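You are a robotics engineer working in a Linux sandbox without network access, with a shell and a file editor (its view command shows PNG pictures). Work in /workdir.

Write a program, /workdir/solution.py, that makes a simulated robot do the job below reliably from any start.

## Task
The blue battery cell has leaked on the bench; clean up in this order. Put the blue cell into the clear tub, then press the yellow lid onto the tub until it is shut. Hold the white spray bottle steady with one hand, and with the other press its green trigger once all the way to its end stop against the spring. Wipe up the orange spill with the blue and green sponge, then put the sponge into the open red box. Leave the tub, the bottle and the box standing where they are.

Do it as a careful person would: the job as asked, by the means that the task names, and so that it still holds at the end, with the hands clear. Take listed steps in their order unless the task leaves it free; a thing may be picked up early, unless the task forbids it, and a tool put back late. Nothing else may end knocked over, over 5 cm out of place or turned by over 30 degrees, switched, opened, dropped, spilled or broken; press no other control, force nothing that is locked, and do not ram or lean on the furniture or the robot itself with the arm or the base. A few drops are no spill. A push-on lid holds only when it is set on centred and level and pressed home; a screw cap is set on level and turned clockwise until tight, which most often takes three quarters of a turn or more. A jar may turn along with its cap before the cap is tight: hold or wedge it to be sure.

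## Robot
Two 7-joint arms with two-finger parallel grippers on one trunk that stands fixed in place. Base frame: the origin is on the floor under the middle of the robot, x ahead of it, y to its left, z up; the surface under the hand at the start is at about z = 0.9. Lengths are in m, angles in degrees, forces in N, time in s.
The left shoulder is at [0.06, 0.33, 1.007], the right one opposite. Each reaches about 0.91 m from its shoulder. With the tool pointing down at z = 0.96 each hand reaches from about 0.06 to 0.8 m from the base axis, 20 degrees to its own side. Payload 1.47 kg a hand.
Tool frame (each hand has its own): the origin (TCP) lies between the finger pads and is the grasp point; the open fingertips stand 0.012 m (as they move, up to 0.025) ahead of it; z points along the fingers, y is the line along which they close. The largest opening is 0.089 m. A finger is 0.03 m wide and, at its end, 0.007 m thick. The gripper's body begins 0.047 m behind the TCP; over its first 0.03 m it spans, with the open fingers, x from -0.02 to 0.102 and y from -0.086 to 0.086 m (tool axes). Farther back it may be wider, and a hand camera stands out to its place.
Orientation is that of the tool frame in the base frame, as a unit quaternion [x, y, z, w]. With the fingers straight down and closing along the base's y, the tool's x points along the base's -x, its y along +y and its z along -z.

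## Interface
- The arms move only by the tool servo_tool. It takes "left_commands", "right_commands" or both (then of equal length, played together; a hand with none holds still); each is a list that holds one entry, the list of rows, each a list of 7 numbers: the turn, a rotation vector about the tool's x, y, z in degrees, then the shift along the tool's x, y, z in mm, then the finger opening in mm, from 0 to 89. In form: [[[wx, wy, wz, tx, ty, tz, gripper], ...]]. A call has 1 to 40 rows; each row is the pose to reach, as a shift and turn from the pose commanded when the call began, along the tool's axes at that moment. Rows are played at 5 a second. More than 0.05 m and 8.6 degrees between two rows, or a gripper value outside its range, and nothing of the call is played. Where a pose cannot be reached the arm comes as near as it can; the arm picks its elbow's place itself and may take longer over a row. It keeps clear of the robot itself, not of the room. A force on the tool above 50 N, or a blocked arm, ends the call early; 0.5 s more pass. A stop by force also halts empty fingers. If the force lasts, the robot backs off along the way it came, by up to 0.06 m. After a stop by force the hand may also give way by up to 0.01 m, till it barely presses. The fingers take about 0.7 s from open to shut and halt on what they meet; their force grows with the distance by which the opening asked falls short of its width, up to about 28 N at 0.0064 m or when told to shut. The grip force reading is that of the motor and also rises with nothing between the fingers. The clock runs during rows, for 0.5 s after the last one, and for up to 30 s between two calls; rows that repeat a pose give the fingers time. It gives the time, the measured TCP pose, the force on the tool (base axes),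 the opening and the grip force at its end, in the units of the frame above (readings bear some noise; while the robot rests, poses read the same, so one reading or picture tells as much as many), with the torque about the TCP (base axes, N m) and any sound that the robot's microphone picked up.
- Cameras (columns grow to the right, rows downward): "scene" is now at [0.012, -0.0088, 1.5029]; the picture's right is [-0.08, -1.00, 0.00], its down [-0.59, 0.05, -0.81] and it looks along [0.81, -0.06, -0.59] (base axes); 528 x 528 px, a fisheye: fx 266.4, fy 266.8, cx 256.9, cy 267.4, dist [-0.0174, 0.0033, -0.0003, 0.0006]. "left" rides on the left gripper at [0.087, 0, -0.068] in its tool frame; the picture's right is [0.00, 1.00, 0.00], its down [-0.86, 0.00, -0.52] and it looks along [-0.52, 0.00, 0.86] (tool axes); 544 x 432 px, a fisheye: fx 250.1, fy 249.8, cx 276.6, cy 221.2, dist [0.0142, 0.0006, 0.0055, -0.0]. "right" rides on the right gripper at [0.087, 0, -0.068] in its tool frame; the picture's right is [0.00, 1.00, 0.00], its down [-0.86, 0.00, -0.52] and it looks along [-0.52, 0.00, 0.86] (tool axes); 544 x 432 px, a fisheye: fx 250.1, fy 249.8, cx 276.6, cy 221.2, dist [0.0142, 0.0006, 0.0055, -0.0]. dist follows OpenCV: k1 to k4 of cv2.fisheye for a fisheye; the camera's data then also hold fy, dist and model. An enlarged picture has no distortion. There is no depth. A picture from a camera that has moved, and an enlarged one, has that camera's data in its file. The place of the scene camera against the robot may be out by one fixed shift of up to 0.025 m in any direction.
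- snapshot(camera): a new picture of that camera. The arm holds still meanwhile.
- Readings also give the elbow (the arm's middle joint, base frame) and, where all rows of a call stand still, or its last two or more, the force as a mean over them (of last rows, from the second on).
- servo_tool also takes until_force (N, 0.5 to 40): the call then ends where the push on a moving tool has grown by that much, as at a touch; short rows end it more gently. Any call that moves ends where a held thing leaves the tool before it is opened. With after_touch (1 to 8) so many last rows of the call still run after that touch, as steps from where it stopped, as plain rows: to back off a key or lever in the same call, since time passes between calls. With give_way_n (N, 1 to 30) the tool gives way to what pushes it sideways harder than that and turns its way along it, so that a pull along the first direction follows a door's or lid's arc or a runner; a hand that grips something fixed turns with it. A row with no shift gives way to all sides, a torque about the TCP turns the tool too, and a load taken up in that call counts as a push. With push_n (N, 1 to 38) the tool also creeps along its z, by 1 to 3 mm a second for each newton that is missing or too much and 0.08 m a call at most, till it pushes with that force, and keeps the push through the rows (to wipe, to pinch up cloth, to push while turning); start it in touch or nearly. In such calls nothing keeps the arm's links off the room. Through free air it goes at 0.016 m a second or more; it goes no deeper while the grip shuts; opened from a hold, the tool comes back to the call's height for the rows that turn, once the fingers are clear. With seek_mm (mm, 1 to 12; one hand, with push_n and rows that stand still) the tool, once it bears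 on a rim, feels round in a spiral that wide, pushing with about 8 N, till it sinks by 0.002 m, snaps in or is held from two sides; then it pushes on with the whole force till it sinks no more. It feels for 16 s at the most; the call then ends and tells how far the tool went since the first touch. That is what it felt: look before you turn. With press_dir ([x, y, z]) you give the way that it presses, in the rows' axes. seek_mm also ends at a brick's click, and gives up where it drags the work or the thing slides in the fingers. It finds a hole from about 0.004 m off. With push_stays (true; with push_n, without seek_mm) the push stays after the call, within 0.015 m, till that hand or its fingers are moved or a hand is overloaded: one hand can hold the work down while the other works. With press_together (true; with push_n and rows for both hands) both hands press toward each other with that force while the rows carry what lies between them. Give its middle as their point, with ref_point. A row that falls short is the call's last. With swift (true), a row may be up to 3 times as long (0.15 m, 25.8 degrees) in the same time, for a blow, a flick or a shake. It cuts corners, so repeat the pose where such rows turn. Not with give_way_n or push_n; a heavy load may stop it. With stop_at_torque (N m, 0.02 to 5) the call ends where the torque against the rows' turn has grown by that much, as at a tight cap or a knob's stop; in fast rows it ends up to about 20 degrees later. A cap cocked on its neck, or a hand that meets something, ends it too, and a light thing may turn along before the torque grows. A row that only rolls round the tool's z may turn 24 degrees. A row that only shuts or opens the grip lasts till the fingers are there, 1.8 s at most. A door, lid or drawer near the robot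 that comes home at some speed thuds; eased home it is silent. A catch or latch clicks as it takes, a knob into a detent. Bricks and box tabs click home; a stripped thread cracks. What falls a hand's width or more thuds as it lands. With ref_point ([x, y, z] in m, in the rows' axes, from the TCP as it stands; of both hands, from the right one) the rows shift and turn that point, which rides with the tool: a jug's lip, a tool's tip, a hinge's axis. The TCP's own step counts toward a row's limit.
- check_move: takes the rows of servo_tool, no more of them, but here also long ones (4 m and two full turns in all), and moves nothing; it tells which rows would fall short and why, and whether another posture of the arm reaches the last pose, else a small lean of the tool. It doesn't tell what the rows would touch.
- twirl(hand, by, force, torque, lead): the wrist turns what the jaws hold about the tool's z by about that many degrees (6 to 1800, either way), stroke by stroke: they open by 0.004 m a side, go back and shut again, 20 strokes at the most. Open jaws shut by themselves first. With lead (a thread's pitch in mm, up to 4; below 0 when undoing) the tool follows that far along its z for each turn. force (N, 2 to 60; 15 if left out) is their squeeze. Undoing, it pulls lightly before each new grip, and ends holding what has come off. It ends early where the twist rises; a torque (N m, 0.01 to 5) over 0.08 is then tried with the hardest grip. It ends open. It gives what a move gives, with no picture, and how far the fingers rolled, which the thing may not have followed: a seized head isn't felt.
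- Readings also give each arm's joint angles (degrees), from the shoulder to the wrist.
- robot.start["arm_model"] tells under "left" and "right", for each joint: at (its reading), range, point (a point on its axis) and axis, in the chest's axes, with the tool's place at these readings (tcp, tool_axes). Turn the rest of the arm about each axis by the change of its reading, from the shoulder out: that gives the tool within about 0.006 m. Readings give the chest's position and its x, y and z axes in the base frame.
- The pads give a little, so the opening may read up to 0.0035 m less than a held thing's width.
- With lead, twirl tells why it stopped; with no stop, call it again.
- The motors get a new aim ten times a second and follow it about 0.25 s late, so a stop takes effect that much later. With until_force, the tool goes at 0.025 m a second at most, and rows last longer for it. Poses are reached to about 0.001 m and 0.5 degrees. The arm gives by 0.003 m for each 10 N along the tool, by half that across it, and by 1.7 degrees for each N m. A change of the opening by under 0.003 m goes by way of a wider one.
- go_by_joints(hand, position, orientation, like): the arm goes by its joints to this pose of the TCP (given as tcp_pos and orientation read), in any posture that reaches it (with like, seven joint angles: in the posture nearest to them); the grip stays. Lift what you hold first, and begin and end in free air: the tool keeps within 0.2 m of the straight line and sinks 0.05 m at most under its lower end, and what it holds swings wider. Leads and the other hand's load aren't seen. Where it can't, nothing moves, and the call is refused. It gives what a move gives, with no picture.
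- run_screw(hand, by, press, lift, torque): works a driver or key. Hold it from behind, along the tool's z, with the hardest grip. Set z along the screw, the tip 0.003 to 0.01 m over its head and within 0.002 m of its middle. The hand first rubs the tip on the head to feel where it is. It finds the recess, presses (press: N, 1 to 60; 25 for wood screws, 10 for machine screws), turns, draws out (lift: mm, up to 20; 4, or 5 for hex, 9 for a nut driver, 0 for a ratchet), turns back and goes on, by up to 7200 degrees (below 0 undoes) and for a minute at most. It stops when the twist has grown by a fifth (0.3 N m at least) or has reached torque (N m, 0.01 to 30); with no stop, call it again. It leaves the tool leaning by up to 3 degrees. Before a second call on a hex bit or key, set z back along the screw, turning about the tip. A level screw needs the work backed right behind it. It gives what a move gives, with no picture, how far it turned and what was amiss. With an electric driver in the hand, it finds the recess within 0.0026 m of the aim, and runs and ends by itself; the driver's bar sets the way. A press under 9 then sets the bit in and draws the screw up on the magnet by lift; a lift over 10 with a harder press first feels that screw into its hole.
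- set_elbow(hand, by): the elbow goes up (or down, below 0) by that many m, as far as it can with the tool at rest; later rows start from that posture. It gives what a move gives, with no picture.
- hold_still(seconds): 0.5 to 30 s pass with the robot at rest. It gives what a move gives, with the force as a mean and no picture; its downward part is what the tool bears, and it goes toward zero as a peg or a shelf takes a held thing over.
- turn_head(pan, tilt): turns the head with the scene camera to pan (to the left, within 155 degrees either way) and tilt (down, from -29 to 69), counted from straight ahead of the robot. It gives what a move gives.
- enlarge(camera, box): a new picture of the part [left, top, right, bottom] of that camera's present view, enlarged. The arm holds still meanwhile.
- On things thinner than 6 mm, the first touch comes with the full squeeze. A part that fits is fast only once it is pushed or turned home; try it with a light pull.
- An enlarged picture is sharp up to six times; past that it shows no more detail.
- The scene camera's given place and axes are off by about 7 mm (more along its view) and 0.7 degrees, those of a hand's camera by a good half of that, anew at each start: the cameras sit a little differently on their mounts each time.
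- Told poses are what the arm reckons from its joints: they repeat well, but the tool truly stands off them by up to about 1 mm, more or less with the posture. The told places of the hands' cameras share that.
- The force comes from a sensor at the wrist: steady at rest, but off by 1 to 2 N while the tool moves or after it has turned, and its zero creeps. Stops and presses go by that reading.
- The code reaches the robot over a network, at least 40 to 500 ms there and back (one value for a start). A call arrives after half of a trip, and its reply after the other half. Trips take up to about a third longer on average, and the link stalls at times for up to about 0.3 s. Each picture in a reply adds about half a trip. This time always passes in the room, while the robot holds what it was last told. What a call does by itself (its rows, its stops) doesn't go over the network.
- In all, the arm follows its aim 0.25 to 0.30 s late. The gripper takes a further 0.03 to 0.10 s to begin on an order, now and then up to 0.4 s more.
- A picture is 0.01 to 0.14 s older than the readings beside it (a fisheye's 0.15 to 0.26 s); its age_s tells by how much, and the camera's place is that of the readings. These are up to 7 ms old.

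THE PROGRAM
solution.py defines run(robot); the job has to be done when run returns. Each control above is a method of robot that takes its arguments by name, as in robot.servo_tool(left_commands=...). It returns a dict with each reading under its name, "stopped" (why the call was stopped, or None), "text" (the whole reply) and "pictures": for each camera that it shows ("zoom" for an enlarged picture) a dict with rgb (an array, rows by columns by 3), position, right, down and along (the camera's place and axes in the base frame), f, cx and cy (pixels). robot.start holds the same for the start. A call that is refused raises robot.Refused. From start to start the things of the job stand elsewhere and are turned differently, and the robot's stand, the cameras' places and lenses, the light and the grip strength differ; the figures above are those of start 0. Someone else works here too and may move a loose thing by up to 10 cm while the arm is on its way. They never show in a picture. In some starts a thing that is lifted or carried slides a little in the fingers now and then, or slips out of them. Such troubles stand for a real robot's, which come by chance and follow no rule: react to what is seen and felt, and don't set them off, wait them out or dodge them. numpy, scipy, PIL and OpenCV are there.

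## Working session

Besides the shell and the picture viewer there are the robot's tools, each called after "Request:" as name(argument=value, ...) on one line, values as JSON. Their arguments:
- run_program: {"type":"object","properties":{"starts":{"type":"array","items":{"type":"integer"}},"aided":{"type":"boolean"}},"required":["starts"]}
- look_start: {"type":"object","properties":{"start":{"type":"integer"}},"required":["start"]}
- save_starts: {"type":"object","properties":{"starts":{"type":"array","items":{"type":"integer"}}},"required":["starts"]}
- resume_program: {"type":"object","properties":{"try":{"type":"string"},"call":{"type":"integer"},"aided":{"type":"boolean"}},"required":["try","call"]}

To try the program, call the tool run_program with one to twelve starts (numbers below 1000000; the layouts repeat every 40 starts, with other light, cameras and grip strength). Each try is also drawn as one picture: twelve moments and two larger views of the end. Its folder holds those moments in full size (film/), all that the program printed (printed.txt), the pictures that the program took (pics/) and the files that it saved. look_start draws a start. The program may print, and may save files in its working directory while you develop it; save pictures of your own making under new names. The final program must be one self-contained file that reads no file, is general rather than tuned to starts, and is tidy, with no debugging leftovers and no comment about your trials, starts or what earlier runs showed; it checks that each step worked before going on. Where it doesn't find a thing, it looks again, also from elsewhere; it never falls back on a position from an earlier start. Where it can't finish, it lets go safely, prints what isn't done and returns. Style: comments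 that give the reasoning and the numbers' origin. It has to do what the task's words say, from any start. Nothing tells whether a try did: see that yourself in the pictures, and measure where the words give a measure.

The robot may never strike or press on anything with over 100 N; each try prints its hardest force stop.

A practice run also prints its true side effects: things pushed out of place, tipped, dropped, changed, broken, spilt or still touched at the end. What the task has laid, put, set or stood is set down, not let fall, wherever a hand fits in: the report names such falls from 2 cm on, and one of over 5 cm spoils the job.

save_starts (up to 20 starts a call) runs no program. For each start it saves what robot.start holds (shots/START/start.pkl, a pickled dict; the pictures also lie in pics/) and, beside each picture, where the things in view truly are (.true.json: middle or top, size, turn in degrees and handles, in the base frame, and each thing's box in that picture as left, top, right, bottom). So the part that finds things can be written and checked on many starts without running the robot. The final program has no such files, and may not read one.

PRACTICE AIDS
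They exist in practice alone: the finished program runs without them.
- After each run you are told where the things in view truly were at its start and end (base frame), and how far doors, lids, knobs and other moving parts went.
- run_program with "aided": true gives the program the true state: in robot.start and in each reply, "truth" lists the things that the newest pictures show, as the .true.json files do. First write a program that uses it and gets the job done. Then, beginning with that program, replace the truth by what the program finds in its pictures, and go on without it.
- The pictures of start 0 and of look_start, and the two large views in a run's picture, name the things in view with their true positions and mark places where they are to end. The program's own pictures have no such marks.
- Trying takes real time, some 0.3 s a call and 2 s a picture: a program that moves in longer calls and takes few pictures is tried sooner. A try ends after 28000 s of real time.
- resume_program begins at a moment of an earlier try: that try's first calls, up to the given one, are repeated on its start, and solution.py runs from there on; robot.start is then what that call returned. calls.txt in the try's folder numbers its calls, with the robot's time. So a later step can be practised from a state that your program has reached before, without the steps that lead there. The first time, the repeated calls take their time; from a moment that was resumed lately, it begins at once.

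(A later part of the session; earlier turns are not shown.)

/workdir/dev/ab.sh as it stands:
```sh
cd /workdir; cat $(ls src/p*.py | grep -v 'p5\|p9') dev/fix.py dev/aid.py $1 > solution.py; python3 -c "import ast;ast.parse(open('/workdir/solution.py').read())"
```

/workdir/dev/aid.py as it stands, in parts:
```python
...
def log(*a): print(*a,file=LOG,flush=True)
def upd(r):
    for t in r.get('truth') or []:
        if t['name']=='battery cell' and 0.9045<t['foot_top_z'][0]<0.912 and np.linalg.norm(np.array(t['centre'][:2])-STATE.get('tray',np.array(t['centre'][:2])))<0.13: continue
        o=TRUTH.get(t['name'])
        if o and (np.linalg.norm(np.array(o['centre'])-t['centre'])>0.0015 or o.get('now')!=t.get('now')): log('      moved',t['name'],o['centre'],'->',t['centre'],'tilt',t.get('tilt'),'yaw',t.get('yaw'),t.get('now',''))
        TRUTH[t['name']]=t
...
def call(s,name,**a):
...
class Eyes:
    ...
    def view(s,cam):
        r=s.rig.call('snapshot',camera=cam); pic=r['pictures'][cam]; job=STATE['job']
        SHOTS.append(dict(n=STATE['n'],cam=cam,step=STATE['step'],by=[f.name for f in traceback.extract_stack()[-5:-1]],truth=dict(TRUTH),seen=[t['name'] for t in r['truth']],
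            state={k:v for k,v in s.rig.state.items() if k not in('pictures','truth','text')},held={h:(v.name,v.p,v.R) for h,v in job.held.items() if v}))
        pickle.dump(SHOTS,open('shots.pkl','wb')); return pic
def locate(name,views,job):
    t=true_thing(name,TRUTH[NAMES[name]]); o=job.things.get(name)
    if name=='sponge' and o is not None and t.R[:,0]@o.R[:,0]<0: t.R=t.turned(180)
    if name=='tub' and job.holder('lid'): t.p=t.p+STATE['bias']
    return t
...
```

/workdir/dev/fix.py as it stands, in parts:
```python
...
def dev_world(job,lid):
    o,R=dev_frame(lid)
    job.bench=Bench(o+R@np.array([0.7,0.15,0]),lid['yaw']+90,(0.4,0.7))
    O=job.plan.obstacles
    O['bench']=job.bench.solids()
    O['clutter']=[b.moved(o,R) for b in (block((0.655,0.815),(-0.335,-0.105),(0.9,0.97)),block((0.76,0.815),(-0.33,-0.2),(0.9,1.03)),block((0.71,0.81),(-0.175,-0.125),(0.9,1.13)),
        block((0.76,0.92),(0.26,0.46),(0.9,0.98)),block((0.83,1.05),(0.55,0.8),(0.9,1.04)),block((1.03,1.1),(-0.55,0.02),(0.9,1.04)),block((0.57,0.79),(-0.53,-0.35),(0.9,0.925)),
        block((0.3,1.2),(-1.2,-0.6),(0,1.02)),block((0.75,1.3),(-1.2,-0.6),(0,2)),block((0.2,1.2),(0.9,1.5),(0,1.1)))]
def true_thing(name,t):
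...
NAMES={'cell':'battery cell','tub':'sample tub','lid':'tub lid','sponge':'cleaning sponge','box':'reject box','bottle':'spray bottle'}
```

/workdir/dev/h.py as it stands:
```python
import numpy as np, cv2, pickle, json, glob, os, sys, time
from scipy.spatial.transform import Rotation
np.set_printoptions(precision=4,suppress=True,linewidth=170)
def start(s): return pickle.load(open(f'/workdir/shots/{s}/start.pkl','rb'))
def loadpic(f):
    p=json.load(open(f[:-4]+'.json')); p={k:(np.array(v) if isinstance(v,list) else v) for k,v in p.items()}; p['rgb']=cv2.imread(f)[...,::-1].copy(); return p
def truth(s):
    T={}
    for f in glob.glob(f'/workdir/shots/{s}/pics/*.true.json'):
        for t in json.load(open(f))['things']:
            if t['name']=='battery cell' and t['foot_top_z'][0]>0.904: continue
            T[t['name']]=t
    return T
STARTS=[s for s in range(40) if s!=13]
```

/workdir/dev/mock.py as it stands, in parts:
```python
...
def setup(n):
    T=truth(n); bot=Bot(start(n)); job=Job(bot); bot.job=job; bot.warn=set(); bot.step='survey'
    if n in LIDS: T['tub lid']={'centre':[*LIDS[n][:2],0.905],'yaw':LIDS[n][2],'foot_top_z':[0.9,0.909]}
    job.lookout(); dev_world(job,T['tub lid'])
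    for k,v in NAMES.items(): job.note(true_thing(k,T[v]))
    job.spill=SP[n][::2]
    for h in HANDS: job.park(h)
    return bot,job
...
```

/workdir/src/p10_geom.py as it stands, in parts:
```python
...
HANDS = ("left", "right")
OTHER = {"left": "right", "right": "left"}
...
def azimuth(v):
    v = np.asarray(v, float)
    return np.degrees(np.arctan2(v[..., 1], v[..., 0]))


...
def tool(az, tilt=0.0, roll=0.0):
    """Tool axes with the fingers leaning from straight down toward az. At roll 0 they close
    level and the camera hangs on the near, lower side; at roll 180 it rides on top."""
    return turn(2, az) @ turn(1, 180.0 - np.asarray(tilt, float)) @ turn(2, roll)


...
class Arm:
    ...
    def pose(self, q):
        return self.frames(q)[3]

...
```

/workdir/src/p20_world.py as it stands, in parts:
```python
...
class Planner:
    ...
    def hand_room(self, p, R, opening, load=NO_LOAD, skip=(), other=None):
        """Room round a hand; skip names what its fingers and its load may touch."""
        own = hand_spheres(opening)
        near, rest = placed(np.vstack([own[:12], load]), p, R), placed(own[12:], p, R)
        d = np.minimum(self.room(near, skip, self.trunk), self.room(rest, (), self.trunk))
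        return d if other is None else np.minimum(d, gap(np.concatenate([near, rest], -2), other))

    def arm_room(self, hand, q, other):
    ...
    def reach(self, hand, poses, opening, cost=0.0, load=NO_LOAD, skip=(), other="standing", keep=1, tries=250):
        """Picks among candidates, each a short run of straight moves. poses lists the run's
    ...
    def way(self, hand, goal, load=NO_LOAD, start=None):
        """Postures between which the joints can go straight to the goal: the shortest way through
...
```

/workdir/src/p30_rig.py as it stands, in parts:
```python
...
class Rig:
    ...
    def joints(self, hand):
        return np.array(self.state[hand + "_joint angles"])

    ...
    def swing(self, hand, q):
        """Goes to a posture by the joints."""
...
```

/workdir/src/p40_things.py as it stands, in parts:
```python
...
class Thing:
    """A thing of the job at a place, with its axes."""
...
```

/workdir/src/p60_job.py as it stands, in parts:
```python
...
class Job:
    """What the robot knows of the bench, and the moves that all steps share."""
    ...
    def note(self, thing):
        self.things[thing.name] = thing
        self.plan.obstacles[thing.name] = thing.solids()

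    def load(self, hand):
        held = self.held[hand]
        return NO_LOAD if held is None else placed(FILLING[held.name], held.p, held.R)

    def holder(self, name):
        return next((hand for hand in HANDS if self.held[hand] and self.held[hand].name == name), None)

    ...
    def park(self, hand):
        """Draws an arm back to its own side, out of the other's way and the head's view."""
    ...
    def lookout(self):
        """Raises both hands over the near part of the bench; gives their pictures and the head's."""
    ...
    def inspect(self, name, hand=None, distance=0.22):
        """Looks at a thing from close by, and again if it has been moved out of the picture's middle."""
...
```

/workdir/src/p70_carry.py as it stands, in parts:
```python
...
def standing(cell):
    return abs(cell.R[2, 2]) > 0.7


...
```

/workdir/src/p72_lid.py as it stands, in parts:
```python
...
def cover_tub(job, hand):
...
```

```bash
cd /workdir
cut -c1-230 runs/010_start1/log.txt | awk '/== shut/,/== wipe/'
```

```text
== shut_the_tub
37 go_by l 62.4 [0.469, 0.33, 1.0067] F [0.1, 0.4, -0.1] w 0.028 0.1 1.0 
38 snapshot {'camera': 'left'}
39 go_by l 67.0 [0.3637, 0.3002, 1.0075] F [-0.4, -0.1, -0.2] w 0.028 0.2 4.0 
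40 snapshot {'camera': 'left'}
41 go_by l 70.3 [0.4201, 0.243, 1.0079] F [-0.4, 0.4, -0.1] w 0.028 0.1 5.0 
42 snapshot {'camera': 'left'}
43 go_by l 72.9 [0.586, 0.2163, 1.1102] F [-0.2, 0.3, 0.2] w 0.028 0.0 1.0 
44 snapshot {'camera': 'left'}
45 go_by l 75.4 [0.5363, 0.1782, 1.2025] F [-0.5, 0.1, 0.3] w 0.028 0.0 5.0 
46 go_by l 78.4 [0.6124, 0.3227, 1.0879] F [-0.2, -0.2, 0.0] w 0.028 0.1 0.0 
47 snapshot {'camera': 'left'}
48 servo l 80.2 [0.6122, 0.3232, 1.088] F [-0.4, 0.1, 0.1] w 0.07 0.1  
49 go_by l 82.2 [0.4661, 0.2508, 0.991] F [-0.4, -0.4, 0.4] w 0.07 0.0 3.0 
50 snapshot {'camera': 'left'}
51 servo l 84.0 [0.4671, 0.2502, 0.9412] F [-0.4, -0.2, 0.3] w 0.07 0.1  
52 servo l 85.6 [0.4673, 0.2512, 0.9213] F [0.2, 0.0, -0.3] w 0.07 0.0  
53 servo l 89.3 [0.3529, 0.3716, 0.9214] F [-0.1, 0.0, 0.0] w 0.07 0.1  
      moved tub lid [0.42, 0.3, 0.905] -> [0.315, 0.411, 0.905] tilt 0 yaw -92.0 
54 servo l 90.9 [0.3612, 0.3629, 1.0014] F [0.0, 0.2, -0.1] w 0.07 0.0  
55 go_by l 93.1 [0.2872, 0.4623, 1.0258] F [-0.1, 0.6, -0.5] w 0.07 0.0 1.0 
56 snapshot {'camera': 'left'}
57 servo l 94.8 [0.2871, 0.4615, 1.0261] F [0.1, 0.1, -0.2] w 0.03 0.0  
58 go_by l 96.7 [0.22, 0.5665, 1.0234] F [0.0, 0.3, -0.1] w 0.03 0.1 0.0 
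59 go_by l 98.7 [0.2227, 0.4636, 0.9058] F [0.3, -0.1, -0.1] w 0.03 0.0 3.0 
60 snapshot {'camera': 'left'}
61 servo l 101.5 [0.2589, 0.4433, 0.9055] F [0.0, 0.3, -0.2] w 0.03 0.1  
62 servo l 102.7 [0.2589, 0.4433, 0.9059] F [-0.2, 0.2, 0.8] w 0.0095 27.6  
63 servo l 104.1 [0.2583, 0.4436, 0.9454] F [0.0, 0.1, -0.2] w 0.0092 27.7  
      moved tub lid [0.315, 0.411, 0.905] -> [0.315, 0.412, 0.943] tilt 3 yaw -91.0 
64 snapshot {'camera': 'left'}
65 go_by l 106.2 [0.3838, 0.3861, 1.0525] F [0.1, 0.2, -0.2] w 0.0092 27.9 1.0 
      moved tub lid [0.315, 0.411, 0.942] -> [0.423, 0.338, 1.072] tilt 28 yaw -107.0 
66 go_by l 108.1 [0.5843, 0.3158, 1.0396] F [-0.3, 0.1, 0.0] w 0.0092 27.7 4.0 
      moved tub lid [0.423, 0.338, 1.072] -> [0.617, 0.261, 1.028] tilt 11 yaw -121.0 
67 snapshot {'camera': 'left'}
68 snapshot {'camera': 'scene'}
69 servo l 110.0 [0.5871, 0.319, 1.0406] F [-0.1, -0.2, -0.2] w 0.0092 28.4  
      moved tub lid [0.617, 0.261, 1.029] -> [0.62, 0.264, 1.029] tilt 11 yaw -121.0 
70 servo l 111.5 [0.5869, 0.3197, 1.0153] F [-0.1, -0.1, -0.1] w 0.0092 27.6  
      moved tub lid [0.62, 0.264, 1.029] -> [0.62, 0.265, 1.003] tilt 11 yaw -121.0 
71 servo l 113.4 [0.5868, 0.319, 1.0069] F [0.3, 0.2, 0.1] w 0.0092 27.7  stopped in row 6 (left hand): the force on the tool changed by as much as was asked; the commanded pose now lies on the 
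      moved tub lid [0.62, 0.265, 1.003] -> [0.62, 0.265, 0.995] tilt 11 yaw -121.0 
72 servo l 115.0 [0.583, 0.3254, 1.0075] F [0.2, 0.1, -0.1] w 0.0092 28.3  
      moved battery cell [0.614, 0.267, 0.936] -> [0.612, 0.273, 0.936] tilt 0 yaw 101.0 
      moved sample tub [0.614, 0.265, 0.941] -> [0.612, 0.27, 0.941] tilt 0 yaw -110.0 
      moved tub lid [0.62, 0.265, 0.995] -> [0.616, 0.271, 0.995] tilt 11 yaw -121.0 
73 snapshot {'camera': 'left'}
74 servo l 116.7 [0.583, 0.3253, 1.0074] F [0.0, 0.3, -0.4] w 0.0152 0.1  
      moved tub lid [0.616, 0.271, 0.995] -> [0.617, 0.269, 0.991] tilt 14 yaw -121.0 
75 servo l 119.0 [0.5723, 0.3444, 1.0089] F [0.0, 0.2, -0.2] w 0.0152 0.0  
      moved tub lid [0.617, 0.269, 0.991] -> [0.616, 0.27, 0.986] tilt 6 yaw -120.0 
76 servo l 120.4 [0.5632, 0.3601, 1.0621] F [-0.1, 0.5, -0.2] w 0.0152 0.0  
77 go_by l 123.0 [0.5668, 0.3006, 1.1181] F [-0.2, 0.2, 0.1] w 0.0152 0.1 2.0 
78 snapshot {'camera': 'left'}
79 servo l 125.4 [0.5668, 0.3002, 1.118] F [0.0, 0.2, -0.2] w 0.0 20.1  
80 go_by l 127.0 [0.6159, 0.2702, 1.0699] F [-0.3, 0.2, -0.4] w 0.0 20.1 4.0 
81 snapshot {'camera': 'left'}
82 servo l 128.4 [0.6159, 0.2699, 1.0709] F [-0.5, 0.0, 0.1] w 0.0 20.5  
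83 servo l 130.1 [0.6158, 0.2696, 1.0292] F [-0.1, 0.2, -0.2] w 0.0 20.8  
84 servo l 132.6 [0.6159, 0.2703, 1.0157] F [-0.4, 0.1, 0.5] w 0.0 20.2  stopped in row 8 (left hand): the force on the tool changed by as much as was asked; the commanded pose now lies on the 
85 servo l 136.6 [0.6175, 0.2711, 1.0156] F [0.1, 0.3, 3.2] w 0.0 21.7  stopped in row 16 (left hand): the force on the tool changed by as much as was asked; the commanded pose now lies on the
      moved tub lid [0.616, 0.27, 0.986] -> [0.618, 0.27, 0.986] tilt 1 yaw -120.0 
86 servo l 137.7 [0.6151, 0.2686, 1.0186] F [0.1, -0.2, 0.0] w 0.0 20.1  
      moved tub lid [0.618, 0.27, 0.986] -> [0.617, 0.269, 0.985] tilt 6 yaw -120.0 
87 servo l 138.8 [0.6153, 0.2684, 1.0239] F [0.1, 0.0, 0.0] w 0.0 20.5  
88 servo l 140.9 [0.615, 0.269, 1.0158] F [0.1, -0.2, 0.7] w 0.0 20.5  stopped in row 5 (left hand): the force on the tool changed by as much as was asked; the commanded pose now lies on the 
89 servo l 142.1 [0.6157, 0.2694, 1.07] F [-0.3, 0.1, 0.0] w 0.0 20.2  
Traceback (most recent call last):
  File "solution.py", line 1323, in run
    try: step(job); print(step.__name__,'ok',rig.state['t'])
         ~~~~^^^^^
  File "solution.py", line 1089, in shut_the_tub
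    press_lid(job, hand)
    ~~~~~~~~~^^^^^^^^^^^
  File "solution.py", line 1074, in press_lid
    raise Trouble("the lid did not snap")
<run_path>.Trouble: the lid did not snap

90 servo l 143.5 [0.6161, 0.269, 1.1401] F [0.0, 0.0, -0.1] w 0.0 20.3  
91 go_by l 146.3 [0.1598, 0.4998, 1.3195] F [0.4, 0.0, 0.0] w 0.0 20.2 1.0 
92 snapshot {'camera': 'scene'}
== spray
93 go_by r 149.6 [0.4865, -0.3187, 1.246] F [1.1, -1.5, -1.3] w 0.0887 0.1 1.0 
94 snapshot {'camera': 'right'}
95 servo r 152.8 [0.4864, -0.3184, 1.2458] F [1.1, -1.4, -1.3] w 0.06 0.0  
96 go_by r 154.8 [0.4993, -0.2651, 1.2317] F [0.0, -0.5, -0.1] w 0.06 0.2 1.0 
97 snapshot {'camera': 'right'}
98 servo r 156.3 [0.4994, -0.2662, 1.2315] F [0.1, -0.4, -0.3] w 0.06 0.1  
99 servo r 160.1 [0.4996, -0.2662, 1.1626] F [0.2, 0.1, -0.1] w 0.06 0.1  
100 servo r 161.4 [0.4994, -0.2666, 1.1621] F [1.7, -0.1, -0.1] w 0.024 28.5  
101 servo l 162.4 [0.1603, 0.4996, 1.3196] F [0.2, 0.0, 0.0] w 0.0 20.8  
102 go_by l 165.2 [0.4707, 0.0044, 1.2089] F [0.8, -0.1, -0.3] w 0.0 20.4 1.0 
103 go_by l 167.0 [0.3961, -0.2115, 1.1088] F [1.1, 0.2, 0.1] w 0.0 20.0 8.0 
104 snapshot {'camera': 'left'}
105 servo l 169.5 [0.4163, -0.2208, 1.1093] F [0.9, 0.3, -0.1] w 0.0 20.2  
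106 servo l 170.9 [0.4181, -0.2215, 1.1091] F [0.9, 0.3, -0.1] w 0.0 20.0  
107 servo l 172.3 [0.4199, -0.2223, 1.1091] F [0.9, 0.2, -0.1] w 0.0 20.2  
108 snapshot {'camera': 'left'}
109 servo l 174.0 [0.4219, -0.2237, 1.1093] F [0.9, 0.1, -0.2] w 0.0 20.6  
110 servo l 175.4 [0.4235, -0.2248, 1.1092] F [0.8, 0.2, 0.0] w 0.0 20.2  
111 servo l 176.8 [0.425, -0.2254, 1.1093] F [-0.2, 0.3, 0.2] w 0.0 20.3  
112 servo l 178.2 [0.4255, -0.2259, 1.1094] F [-2.9, 3.0, 0.4] w 0.0 20.4  
113 snapshot {'camera': 'left'}
114 servo l 180.0 [0.4266, -0.2269, 1.1089] F [-3.2, 3.7, 0.4] w 0.0 19.7  
      moved spray bottle trigger [0.452, -0.241, 1.125] -> [0.453, -0.242, 1.125] tilt None yaw None 1.9
115 servo l 181.4 [0.4279, -0.2276, 1.1087] F [-3.5, 4.2, 0.3] w 0.0 20.0  
      moved spray bottle trigger [0.453, -0.242, 1.125] -> [0.454, -0.243, 1.125] tilt None yaw None 3.5
116 servo l 182.8 [0.4294, -0.2286, 1.1083] F [-4.2, 4.3, 0.1] w 0.0 20.2  
      moved spray bottle trigger [0.454, -0.243, 1.125] -> [0.455, -0.243, 1.125] tilt None yaw None 5.8
117 servo l 184.2 [0.4305, -0.2294, 1.1083] F [-4.5, 4.6, -0.3] w 0.0 20.3  
      moved spray bottle trigger [0.455, -0.243, 1.125] -> [0.456, -0.244, 1.125] tilt None yaw None 7.2
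118 snapshot {'camera': 'left'}
119 servo l 186.0 [0.4321, -0.2304, 1.1078] F [-5.3, 5.0, -0.5] w 0.0 20.0  
      moved spray bottle trigger [0.456, -0.244, 1.125] -> [0.457, -0.245, 1.125] tilt None yaw None 9.9
120 servo l 187.4 [0.4333, -0.2313, 1.1079] F [-5.5, 5.4, -0.3] w 0.0 20.3   heard: click
      moved spray bottle trigger [0.457, -0.245, 1.125] -> [0.458, -0.245, 1.125] tilt None yaw None 11.8
121 servo l 188.8 [0.4354, -0.2325, 1.1076] F [-6.0, 6.1, -0.1] w 0.0 20.3  
      moved spray bottle trigger [0.458, -0.245, 1.125] -> [0.459, -0.246, 1.125] tilt None yaw None 14.7
122 servo l 190.1 [0.4362, -0.2332, 1.1076] F [-6.3, 6.2, -0.1] w 0.0 19.5  
      moved spray bottle trigger [0.459, -0.246, 1.125] -> [0.46, -0.247, 1.125] tilt None yaw None 16.1
123 snapshot {'camera': 'left'}
124 servo l 191.9 [0.4376, -0.2341, 1.1078] F [-6.8, 6.3, -0.8] w 0.0 19.8  
      moved spray bottle trigger [0.46, -0.247, 1.125] -> [0.461, -0.247, 1.125] tilt None yaw None 18.2
125 servo l 193.3 [0.439, -0.2351, 1.1077] F [-7.7, 7.3, 0.0] w 0.0 20.6  
      moved spray bottle trigger [0.461, -0.247, 1.125] -> [0.461, -0.248, 1.125] tilt None yaw None 20.0
126 servo l 194.7 [0.4396, -0.2356, 1.1076] F [-9.0, 7.8, -1.0] w 0.0 20.6  
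127 servo l 196.0 [0.4406, -0.2368, 1.1076] F [-10.8, 9.3, -1.3] w 0.0 20.1  
128 snapshot {'camera': 'left'}
129 servo l 197.8 [0.4415, -0.2382, 1.1075] F [-12.5, 11.4, -1.0] w 0.0 20.6  
130 servo l 199.2 [0.442, -0.2386, 1.1075] F [-14.0, 11.9, -0.7] w 0.0 20.0  
131 servo l 200.7 [0.4429, -0.24, 1.1067] F [-15.0, 12.7, -0.9] w 0.0 20.1  
132 servo l 202.0 [0.4436, -0.2409, 1.106] F [-15.8, 12.4, -1.8] w 0.0 20.6  
133 snapshot {'camera': 'left'}
134 servo l 205.0 [0.3956, -0.2101, 1.1092] F [0.9, 0.1, 0.1] w 0.0 20.1  
      moved spray bottle [0.49, -0.267, 1.035] -> [0.485, -0.259, 1.035] tilt 0 yaw -28.0 
      moved spray bottle trigger [0.465, -0.253, 1.125] -> [0.453, -0.241, 1.125] tilt None yaw None -0.0
135 go_by l 206.8 [0.3972, 0.054, 1.4256] F [0.7, -0.2, -0.2] w 0.0 20.5 3.0 
136 go_by l 209.1 [0.1602, 0.4996, 1.3201] F [-0.2, 0.1, 0.4] w 0.0 20.1 1.0 
137 servo r 210.5 [0.4997, -0.266, 1.162] F [-0.1, 0.2, 0.1] w 0.0595 0.2  
      moved spray bottle trigger [0.453, -0.241, 1.125] -> [0.453, -0.243, 1.125] tilt None yaw None -0.0
138 servo r 212.3 [0.4996, -0.2659, 1.2318] F [0.0, 0.1, -0.1] w 0.0595 0.1  
139 go_by r 214.8 [0.1596, -0.5004, 1.3199] F [0.1, 0.1, 0.0] w 0.0595 0.0 0.0 
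140 snapshot {'camera': 'scene'}
== wipe
```

```bash
cd /workdir && for s in 2 5 9 10 17 20 25; do echo "#### $s"; grep -n -B3 -A14 "Refused\|refused" runs/010_start$s/log.txt | grep -v "^\S*\s*\(~\|\^\|raise\|File \"<\|try\)" | grep "File\|refused" | cut -c1-150 | awk '{printf "%s | ", $NF} END {print ""}'; grep -i "refus" runs/010_start$s/calls.txt | cut -c1-400; done; tail -5 runs/010_start17/calls.txt | cut -c1-400
```

```text
#### 2
call | moved | 
#### 5
call | moved | 
#### 9
call | moved | 
#### 10
call | moved | 
#### 17
call | moved | call | moved | 
#### 20
call | moved | 
#### 25
call | moved | 
95 163.1 s go_by_joints
96 163.2 s snapshot
97 163.3 s snapshot
98 165.9 s go_by_joints
99 166.1 s snapshot
```

```bash
cd /workdir && for s in 2 5 9 10 17 20 25; do echo "#### $s"; awk '/^[0-9]+ (go_by|servo)/{a=b;b=$0} /^Traceback/{t=1;f=""} t&&/File/{f=f" "$NF} t&&/Trouble:/{ if ($0~/refused/) {print substr(a,1,100); print substr(b,1,100); print "   ->",f}; t=0}' runs/010_start$s/log.txt; done
```

```text
#### 2
64 servo l 123.7 [0.1978, 0.1215, 0.9439] F [0.0, 0.0, -0.1] w 0.0096 23.7  
66 go_by l 129.8 [0.198, 0.1209, 1.0046] F [-0.1, 0.0, -0.2] w 0.0096 23.6 1.0 
   ->  run shut_the_tub cover_tub approach go swing call call
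#### 5
138 servo r 199.4 [0.336, -0.2134, 1.2283] F [0.1, -0.2, 0.1] w 0.0597 0.0  
139 go_by r 201.4 [0.1598, -0.5004, 1.3193] F [-1.1, 1.2, 3.2] w 0.0597 0.1 0.0 
   ->  run wipe inspect face go swing call call
#### 9
76 servo r 110.5 [0.5372, -0.432, 1.1625] F [-0.1, 0.0, -0.1] w 0.0241 19.7  
77 servo l 112.4 [0.1598, 0.4998, 1.3196] F [1.0, -1.0, 0.6] w 0.0 16.4  
   ->  run spray push_trigger go swing call call
#### 10
65 servo l 120.9 [0.1498, 0.1311, 0.9052] F [0.3, 0.0, 2.3] w 0.01 27.8  
66 servo l 122.5 [0.1498, 0.1304, 0.9448] F [-0.2, 0.1, 0.0] w 0.0096 27.5  
   ->  run shut_the_tub cover_tub approach go swing call call
#### 17
61 servo l 93.0 [0.1598, 0.5001, 1.3199] F [0.3, 0.1, -0.3] w 0.06 0.0  
62 go_by r 94.7 [0.1603, -0.5001, 1.3198] F [1.1, 1.9, -0.3] w 0.0888 0.1 0.0 
   ->  run spray approach go swing call call
95 go_by l 163.1 [0.6002, 0.0679, 1.0453] F [-0.4, -0.2, 0.2] w 0.0389 3.2 0.0 
98 go_by l 165.9 [0.7118, 0.2022, 1.2782] F [-0.1, 0.1, -0.1] w 0.0384 3.9 4.0 
   ->  run box_the_sponge stow approach go swing call call
#### 20
126 servo r 209.6 [0.5291, 0.0094, 0.9765] F [-0.1, -0.3, -0.2] w 0.0384 4.1  
127 go_by r 211.4 [0.6023, -0.1227, 1.0456] F [-0.5, 0.2, -0.4] w 0.0384 4.2 4.0 
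   ->  run box_the_sponge stow approach go swing call call
#### 25
73 servo r 124.1 [0.3405, -0.4763, 1.1624] F [0.4, 0.2, 0.4] w 0.0242 27.9  
74 servo l 125.6 [0.16, 0.5, 1.3196] F [0.1, -2.9, 5.2] w 0.0 22.7  
   ->  run spray push_trigger go swing call call
```

```bash
cd /workdir/dev && cat > rp.py <<'E'
# rebuild a job from a logged picture moment
from mock import *
def moment(run,s,n=None,last_before=None):
    S=pickle.load(open(f'/workdir/runs/{run}_start{s}/shots.pkl','rb'))
    sh=[x for x in S if x['n']<=n][-1]
    bot,job=setup(s)
    bot.st=dict(bot.st,**sh['state']); job.rig.state=bot.st
    for h in HANDS:
        job.rig.aim[h]=job.rig.pose(h); job.rig.opening[h]=min(0.089,sh['state'][h+'_grip_width'])
    for k,v in NAMES.items(): job.note(true_thing(k,sh['truth'][v]))
    for h,(nm,p,R) in sh['held'].items(): job.held[h]=Thing(nm,p,R); del job.plan.obstacles[nm]
    return bot,job,sh
def spy(bot,job):
    o=bot.go_by_joints
    def g(hand,position,orientation,like):
        arm=job.rig.arms[hand]; q0=job.rig.joints(hand); q=np.linspace(q0,like,40); p=arm.pose(q)[0]; line=p[-1]-p[0]
        off=p-p[0]-np.clip((p-p[0])@line/(line@line),0,1)[:,None]*line
        other=job.plan.standing(OTHER[hand])
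        print(hand,np.round(q0),'->',np.round(like),p[-1],'off %.3f sink %.3f armroom %.3f handroom %.3f'%(np.linalg.norm(off,axis=1).max(),min(p[0,2],p[-1,2])-p[:,2].min(),job.plan.arm_room(hand,q,other).min(),job.plan.hand_room(*arm.pose(q),0.06,other=other).min()))
        return o(hand,position,orientation,like)
    bot.go_by_joints=g
E
cat > t.py <<'E'
from rp import *
for s,n,f in ((17,60,spray),(9,76,spray),(25,73,spray),(5,141,wipe),(17,99,box_the_sponge),(20,128,box_the_sponge),(10,67,lambda j:cover_tub(j,j.holder('lid'))),(2,66,lambda j:cover_tub(j,j.holder('lid')))):
    bot,job,sh=moment('010',s,n); print('##',s,sh['n'],sh['by']); spy(bot,job)
    if f is wipe: f=lambda j:j.inspect('box')
    try: f(job)
    except Trouble as e: print(e)
E
python3 t.py; python3 -c "
from h import *
print(start(1)['arm_model']['left']['range'])"
```

```text
## 17 60 ['run', 'spray', 'inspect', 'face']
left [  48.  -47.  -22.   73.  -31.  148. -114.] -> [  56.  -49.  -21.   72.  -33.  151. -138.] [0.16 0.5  1.32] off 0.000 sink 0.000 armroom 0.037 handroom 0.190
right [ 48. -22. -51.  83.   3. 111. -90.] -> [ 49. -23. -51.  83.   2. 111. -90.] [ 0.405  -0.399   1.2468] off 0.000 sink 0.000 armroom 0.053 handroom 0.052
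right [ 49. -23. -51.  83.   2. 111. -90.] -> [  56.  -49.  -21.   72.  -33.  151. -138.] [ 0.16 -0.5   1.32] off 0.024 sink 0.000 armroom 0.036 handroom 0.052
left [  56.  -49.  -21.   72.  -33.  151. -138.] -> [  24.   38.   38.   38.    6.   97. -114.] [ 0.4483 -0.1561  1.1975] off 0.111 sink 0.000 armroom 0.037 handroom 0.053
left [  24.   38.   38.   38.    6.   97. -114.] -> [ 21.  68.  57.  36.  39.  81. -89.] [ 0.4692 -0.2699  1.1489] off 0.026 sink 0.000 armroom 0.050 handroom 0.022
right [  56.  -49.  -21.   72.  -33.  151. -138.] -> [ 17. -35. -71. 137.  48.  98. -29.] [ 0.3381 -0.4227  1.109 ] off 0.059 sink 0.000 armroom 0.036 handroom 0.019
right [ 16. -35. -71. 137.  48.  98. -29.] -> [  56.  -49.  -21.   72.  -33.  151. -138.] [ 0.16 -0.5   1.32] off 0.059 sink 0.000 armroom 0.036 handroom 0.019
## 9 73 ['<module>', 'run', 'spray', 'approach']
left [  48.  -47.  -22.   73.  -31.  148. -114.] -> [  56.  -49.  -21.   72.  -33.  151. -138.] [0.16 0.5  1.32] off 0.000 sink 0.000 armroom 0.037 handroom 0.190
right [ 125.  -28. -103.   52.  -31.  118.   19.] -> [ 133.   11. -137.   83.   -9.   95.   54.] [ 0.4983 -0.3784  1.2468] off 0.024 sink 0.000 armroom 0.050 handroom 0.043
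right [ 133.   11. -137.   83.   -9.   95.   54.] -> [ 136.  -19. -132.   53.  -15.  114.   11.] [ 0.537 -0.432  1.232] off 0.010 sink 0.000 armroom 0.050 handroom 0.045
left [  56.  -49.  -21.   72.  -33.  151. -138.] -> [  63.   -5.  -13.   70.  -82.   77. -163.] [0.5197 0.1413 1.5362] off 0.091 sink 0.000 armroom 0.037 handroom 0.191
left [  63.   -5.  -13.   70.  -82.   77. -163.] -> [  72.   17.   -5.   90. -115.   37. -148.] [ 0.4156 -0.3113  1.2145] off 0.078 sink 0.000 armroom 0.050 handroom 0.052
left [  72.   17.   -5.   90. -115.   37. -148.] -> [  71.   37.   -6.   73. -128.   28. -134.] [ 0.4215 -0.4007  1.109 ] off 0.007 sink 0.000 armroom 0.030 handroom 0.024
left [  71.   37.   -7.   73. -128.   28. -134.] -> [  74.   23.  -14.   95. -127.   51. -140.] [ 0.5024 -0.2596  1.164 ] off 0.007 sink 0.000 armroom 0.030 handroom 0.020
left [  74.   23.  -14.   95. -127.   51. -140.] -> [  60.   -2.   -7.   86.  -90.   77. -139.] [0.543  0.0606 1.4269] off 0.045 sink 0.000 armroom 0.050 handroom 0.050
left [  60.   -2.   -7.   86.  -90.   77. -139.] -> [  56.  -49.  -21.   72.  -33.  151. -138.] [0.16 0.5  1.32] off 0.111 sink 0.000 armroom 0.037 handroom 0.191
## 25 70 ['<module>', 'run', 'spray', 'approach']
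left [  48.  -47.  -22.   73.  -31.  148. -114.] -> [  56.  -49.  -21.   72.  -33.  151. -138.] [0.16 0.5  1.32] off 0.000 sink 0.000 armroom 0.037 handroom 0.190
right [ 62. -41. -53.  82. -20. 122. -97.] -> [ 60. -41. -56.  77. -16. 123. -90.] [ 0.336  -0.5188  1.2468] off 0.000 sink 0.000 armroom 0.052 handroom 0.040
right [ 60. -41. -56.  77. -16. 123. -90.] -> [ 65. -44. -52.  82. -23. 124. -94.] [ 0.3449 -0.4941  1.2292] off 0.000 sink 0.000 armroom 0.050 handroom 0.041
left [  56.  -49.  -21.   72.  -33.  151. -138.] -> [  57.  -11.   -5.   79.  -90.   77. -158.] [0.4885 0.1545 1.5518] off 0.094 sink 0.000 armroom 0.037 handroom 0.191
left [  57.  -11.   -5.   79.  -90.   77. -158.] -> [  60.   19.   13.   99. -151.   32. -119.] [ 0.3146 -0.3576  1.109 ] off 0.129 sink 0.000 armroom 0.051 handroom 0.024
left [  60.   19.   13.   99. -151.   32. -119.] -> [  49.  -13.    7.   98. -103.   72. -128.] [0.4826 0.0624 1.4779] off 0.089 sink 0.000 armroom 0.050 handroom 0.024
left [  49.  -13.    7.   98. -103.   72. -128.] -> [  56.  -49.  -21.   72.  -33.  151. -138.] [0.16 0.5  1.32] off 0.126 sink 0.000 armroom 0.037 handroom 0.191
## 5 141 ['_run_module_as_main', '_run_code', '<module>', 'run']
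left [  48.  -47.  -22.   73.  -31.  148. -114.] -> [12. 28. -0. 41.  5. 82. -9.] [0.7039 0.1759 1.2612] off 0.110 sink 0.000 armroom 0.045 handroom 0.107
left [12. 28. -0. 41.  5. 82. -9.] -> [  9.  40.   5.  47.   3.  73. -18.] [0.7622 0.1602 1.0854] off 0.006 sink 0.000 armroom 0.050 handroom 0.004
## 17 99 ['_run_module_as_main', '_run_code', '<module>', 'run']
left [  0.  19.  14.  57.  -0.  67. -41.] -> [ 4. 52. 21. 39. -4. 55.  7.] [0.8366 0.1119 1.0708] off 0.015 sink 0.000 armroom 0.050 handroom 0.051
left [ 4. 52. 21. 39. -4. 55.  7.] -> [-14.  52.  34.  46.  17.  64. -74.] [0.8096 0.1862 1.0704] off 0.011 sink 0.010 armroom 0.051 handroom 0.030
left [-14.  52.  34.  46.  17.  64. -74.] -> [ -19.   52.   53.   52.  -10.   62. -114.] [0.7915 0.1559 1.0635] off 0.006 sink 0.003 armroom 0.060 handroom 0.012
## 20 128 ['<module>', 'run', 'wipe', 'face']
left [-35. -30. -10.  79.  -7. 130. 102.] -> [  56.  -49.  -21.   72.  -33.  151. -138.] [0.16 0.5  1.32] off 0.047 sink 0.000 armroom 0.037 handroom 0.191
right [  52.   27.  -45.   76.   23.   86. -112.] -> [ 52.  47. -54.  56.  41.  31. -11.] [ 0.8172 -0.0255  1.1947] off 0.033 sink 0.000 armroom 0.050 handroom 0.050
right [ 52.  47. -54.  56.  41.  31. -11.] -> [ 41.  58. -39.  58.  46.   6. -13.] [ 0.8801 -0.0682  1.0585] off 0.010 sink 0.000 armroom 0.050 handroom 0.021
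right [ 41.  59. -39.  58.  46.   6. -13.] -> [ 42.  49. -44.  56.  38.  47.   6.] [ 0.8157 -0.0711  1.0614] off 0.008 sink 0.000 armroom 0.064 handroom 0.018
## 10 67 ['<module>', 'run', 'shut_the_tub', 'pinch_lid']
left [ 118.   -7.   14.  162.  -50.  103. -110.] -> [ 105.  -36.   30.  157.  -53.  104. -120.] [0.1222 0.1012 1.0752] off 0.013 sink 0.000 armroom 0.050 handroom 0.012
left [ 105.  -36.   30.  157.  -53.  104. -120.] -> [  82.  -73.   11.  132.  -68.  114. -150.] [0.2441 0.3297 1.324 ] off 0.059 sink 0.000 armroom 0.032 handroom 0.022
left [  82.  -73.   11.  132.  -68.  114. -150.] -> [  31.  -32.   14.  159. -111.   43. -135.] [0.438  0.123  1.0401] off 0.129 sink 0.000 armroom 0.029 handroom 0.019
## 2 65 ['<module>', 'run', 'shut_the_tub', 'pinch_lid']
left [  61.  -22.   61.  168.  -53.   84. -120.] -> [  73.  -40.   50.  169.  -51.   84. -137.] [0.1974 0.1208 1.004 ] off 0.002 sink 0.000 armroom 0.016 handroom 0.023
left [  73.  -40.   50.  169.  -51.   84. -137.] -> [  69.  -76.   46.  169.  -68.   96. -133.] [0.1913 0.2137 1.2239] off 0.027 sink 0.000 armroom 0.016 handroom 0.025
left [  69.  -76.   46.  169.  -68.   96. -133.] -> [ 24. -55.   0. 169. -96.  69. -94.] [0.4076 0.3913 1.1041] off 0.057 sink 0.000 armroom 0.025 handroom 0.051
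left [ 24. -55.   0. 169. -96.  69. -94.] -> [ -27.  -32.   50.  150.  -94.   37. -134.] [0.5149 0.2655 1.0401] off 0.040 sink 0.000 armroom 0.042 handroom 0.019
[[-175.0, 175.0], [-116.0, 118.0], [-175.0, 175.0], [-3.0, 181.0], [-175.0, 175.0], [-95.0, 178.0], [-175.0, 175.0]]
```

```bash
cd /workdir && cat > dev/g1.py <<'E'
def run(robot):
    job=Job(robot); STATE['job']=job; rig=job.rig; upd(robot.start)
    rig.call('turn_head',pan=0,tilt=45); job.lookout(); job.eyes.view('scene')
    lid=TRUTH['tub lid']; dev_world(job,lid)
    for k in NAMES: job.note(locate(k,None,job))
    for h in HANDS: job.park(h)
    rng=np.random.default_rng(int(job.things['cell'].p[0]*1e4)); D=[]; hand='left'
    def leg(q,tag):
        q0=rig.joints(hand); t0=rig.state['t']
        try: rig.swing(hand,q); ok=1
        except Trouble as e: ok=0
        D.append((tag,ok,q0,q,rig.joints(hand),rig.state['t']-t0,rig.joints('right'))); pickle.dump(D,open('legs.pkl','wb')); return ok
    while rig.state['t']<130:
        p=rng.uniform((0.12,-0.35,1.0),(0.88,0.55,1.25)); R=tool(azimuth(p-[0,0.3,0])+rng.normal(0,50),rng.choice([0,10,30,50,90]),rng.uniform(0,360))
        f=job.plan.reach(hand,[(p[None],R[None])],0.089)
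        if not f: continue
        try: W=job.plan.way(hand,f[0][2][0])
        except Trouble: continue
        for q in W:
            if leg(q,'plain'): continue
            if leg(q,'again'): continue
            q0=rig.joints(hand); ok=1
            for s in (0.5,0.8,1.0):
                ok=leg(q0+s*(q-q0),f'part{s}')
                if not ok: break
            if not ok: break
    print(len(D),sum(1-d[1] for d in D))
E
sh dev/ab.sh dev/g1.py
for s in 2 9 17 25; do echo "#### $s"; grep -B7 "^Traceback" runs/010_start$s/log.txt | cut -c1-200 | grep -B7 -A0 "stopped in row 2\|left the tool"; done
```

```text
#### 2
#### 9
59 go_by l 84.7 [0.4138, 0.2693, 1.0275] F [0.0, 0.1, -0.4] w 0.0696 0.0 1.0 
60 snapshot {'camera': 'left'}
61 servo l 86.0 [0.4137, 0.269, 1.0274] F [0.3, -0.4, -0.5] w 0.0296 0.0  
62 go_by l 88.0 [0.2882, 0.0976, 1.0679] F [-0.3, 0.3, -0.3] w 0.0296 0.0 2.0 
63 go_by l 89.8 [0.3124, 0.1478, 0.906] F [-0.7, 0.8, -0.6] w 0.0296 0.1 1.0 
64 snapshot {'camera': 'left'}
65 servo l 92.1 [0.325, 0.1713, 0.9055] F [-0.5, 0.0, -0.3] w 0.0296 0.0  stopped in row 2 (left hand): the force on the tool changed by as much as was asked; the commanded pose now lies on the 
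#### 17
23 servo l 29.4 [0.3626, 0.1677, 1.007] F [-0.2, 0.0, -0.2] w 0.06 0.0  
24 servo l 32.0 [0.3632, 0.1678, 0.958] F [-0.1, 0.1, 0.1] w 0.06 0.1  
25 servo l 33.2 [0.3632, 0.1678, 0.9579] F [0.0, -0.1, 0.1] w 0.0179 23.6  
26 servo l 34.6 [0.3631, 0.1682, 1.0281] F [0.2, 0.2, -0.6] w 0.0179 24.0  
      moved battery cell [0.363, 0.168, 0.932] -> [0.363, 0.168, 1.003] tilt 0 yaw 134.0 
27 go_by l 37.5 [0.6553, 0.2153, 1.0557] F [0.3, -0.2, 0.2] w 0.0 19.3 1.0 stopped (left hand): the held thing left the tool; the commanded pose is now the measured one heard: thud stopped (left hand)
--
--
49 go_by l 75.1 [0.3161, 0.2616, 1.0269] F [-0.1, 0.4, 0.1] w 0.0699 0.0 0.0 
50 snapshot {'camera': 'left'}
51 servo l 76.5 [0.3163, 0.2614, 1.0272] F [-0.1, 0.4, 0.0] w 0.0299 0.1  
52 go_by l 80.1 [0.311, 0.1964, 0.9666] F [0.1, 0.1, -0.2] w 0.0299 0.1 0.0 
53 go_by l 81.2 [0.3108, 0.1966, 0.9062] F [-0.3, 0.0, 0.2] w 0.0299 0.1 0.0 
54 snapshot {'camera': 'left'}
55 servo l 83.4 [0.3254, 0.2213, 0.9047] F [-0.2, 0.2, 0.0] w 0.0299 0.1  stopped in row 2 (left hand): the force on the tool changed by as much as was asked; the commanded pose now lies on the 
#### 25
56 go_by l 95.6 [0.3636, 0.2194, 1.0268] F [-0.4, -0.4, 1.1] w 0.0694 0.0 1.0 
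57 snapshot {'camera': 'left'}
58 servo l 97.8 [0.3637, 0.2193, 1.0271] F [-0.4, -0.2, 1.0] w 0.0296 0.0  
59 go_by l 100.7 [0.1682, -0.0569, 0.9377] F [0.2, 1.6, -1.7] w 0.0296 0.0 1.0 
60 go_by l 102.5 [0.2619, 0.0978, 0.9061] F [-1.0, 1.8, -4.3] w 0.0296 0.0 1.0 
61 snapshot {'camera': 'left'}
62 servo l 105.5 [0.2748, 0.1201, 0.9055] F [-0.6, -0.4, 0.2] w 0.0296 0.0  stopped in row 2 (left hand): the force on the tool changed by as much as was asked; the commanded pose now lies on the 
```

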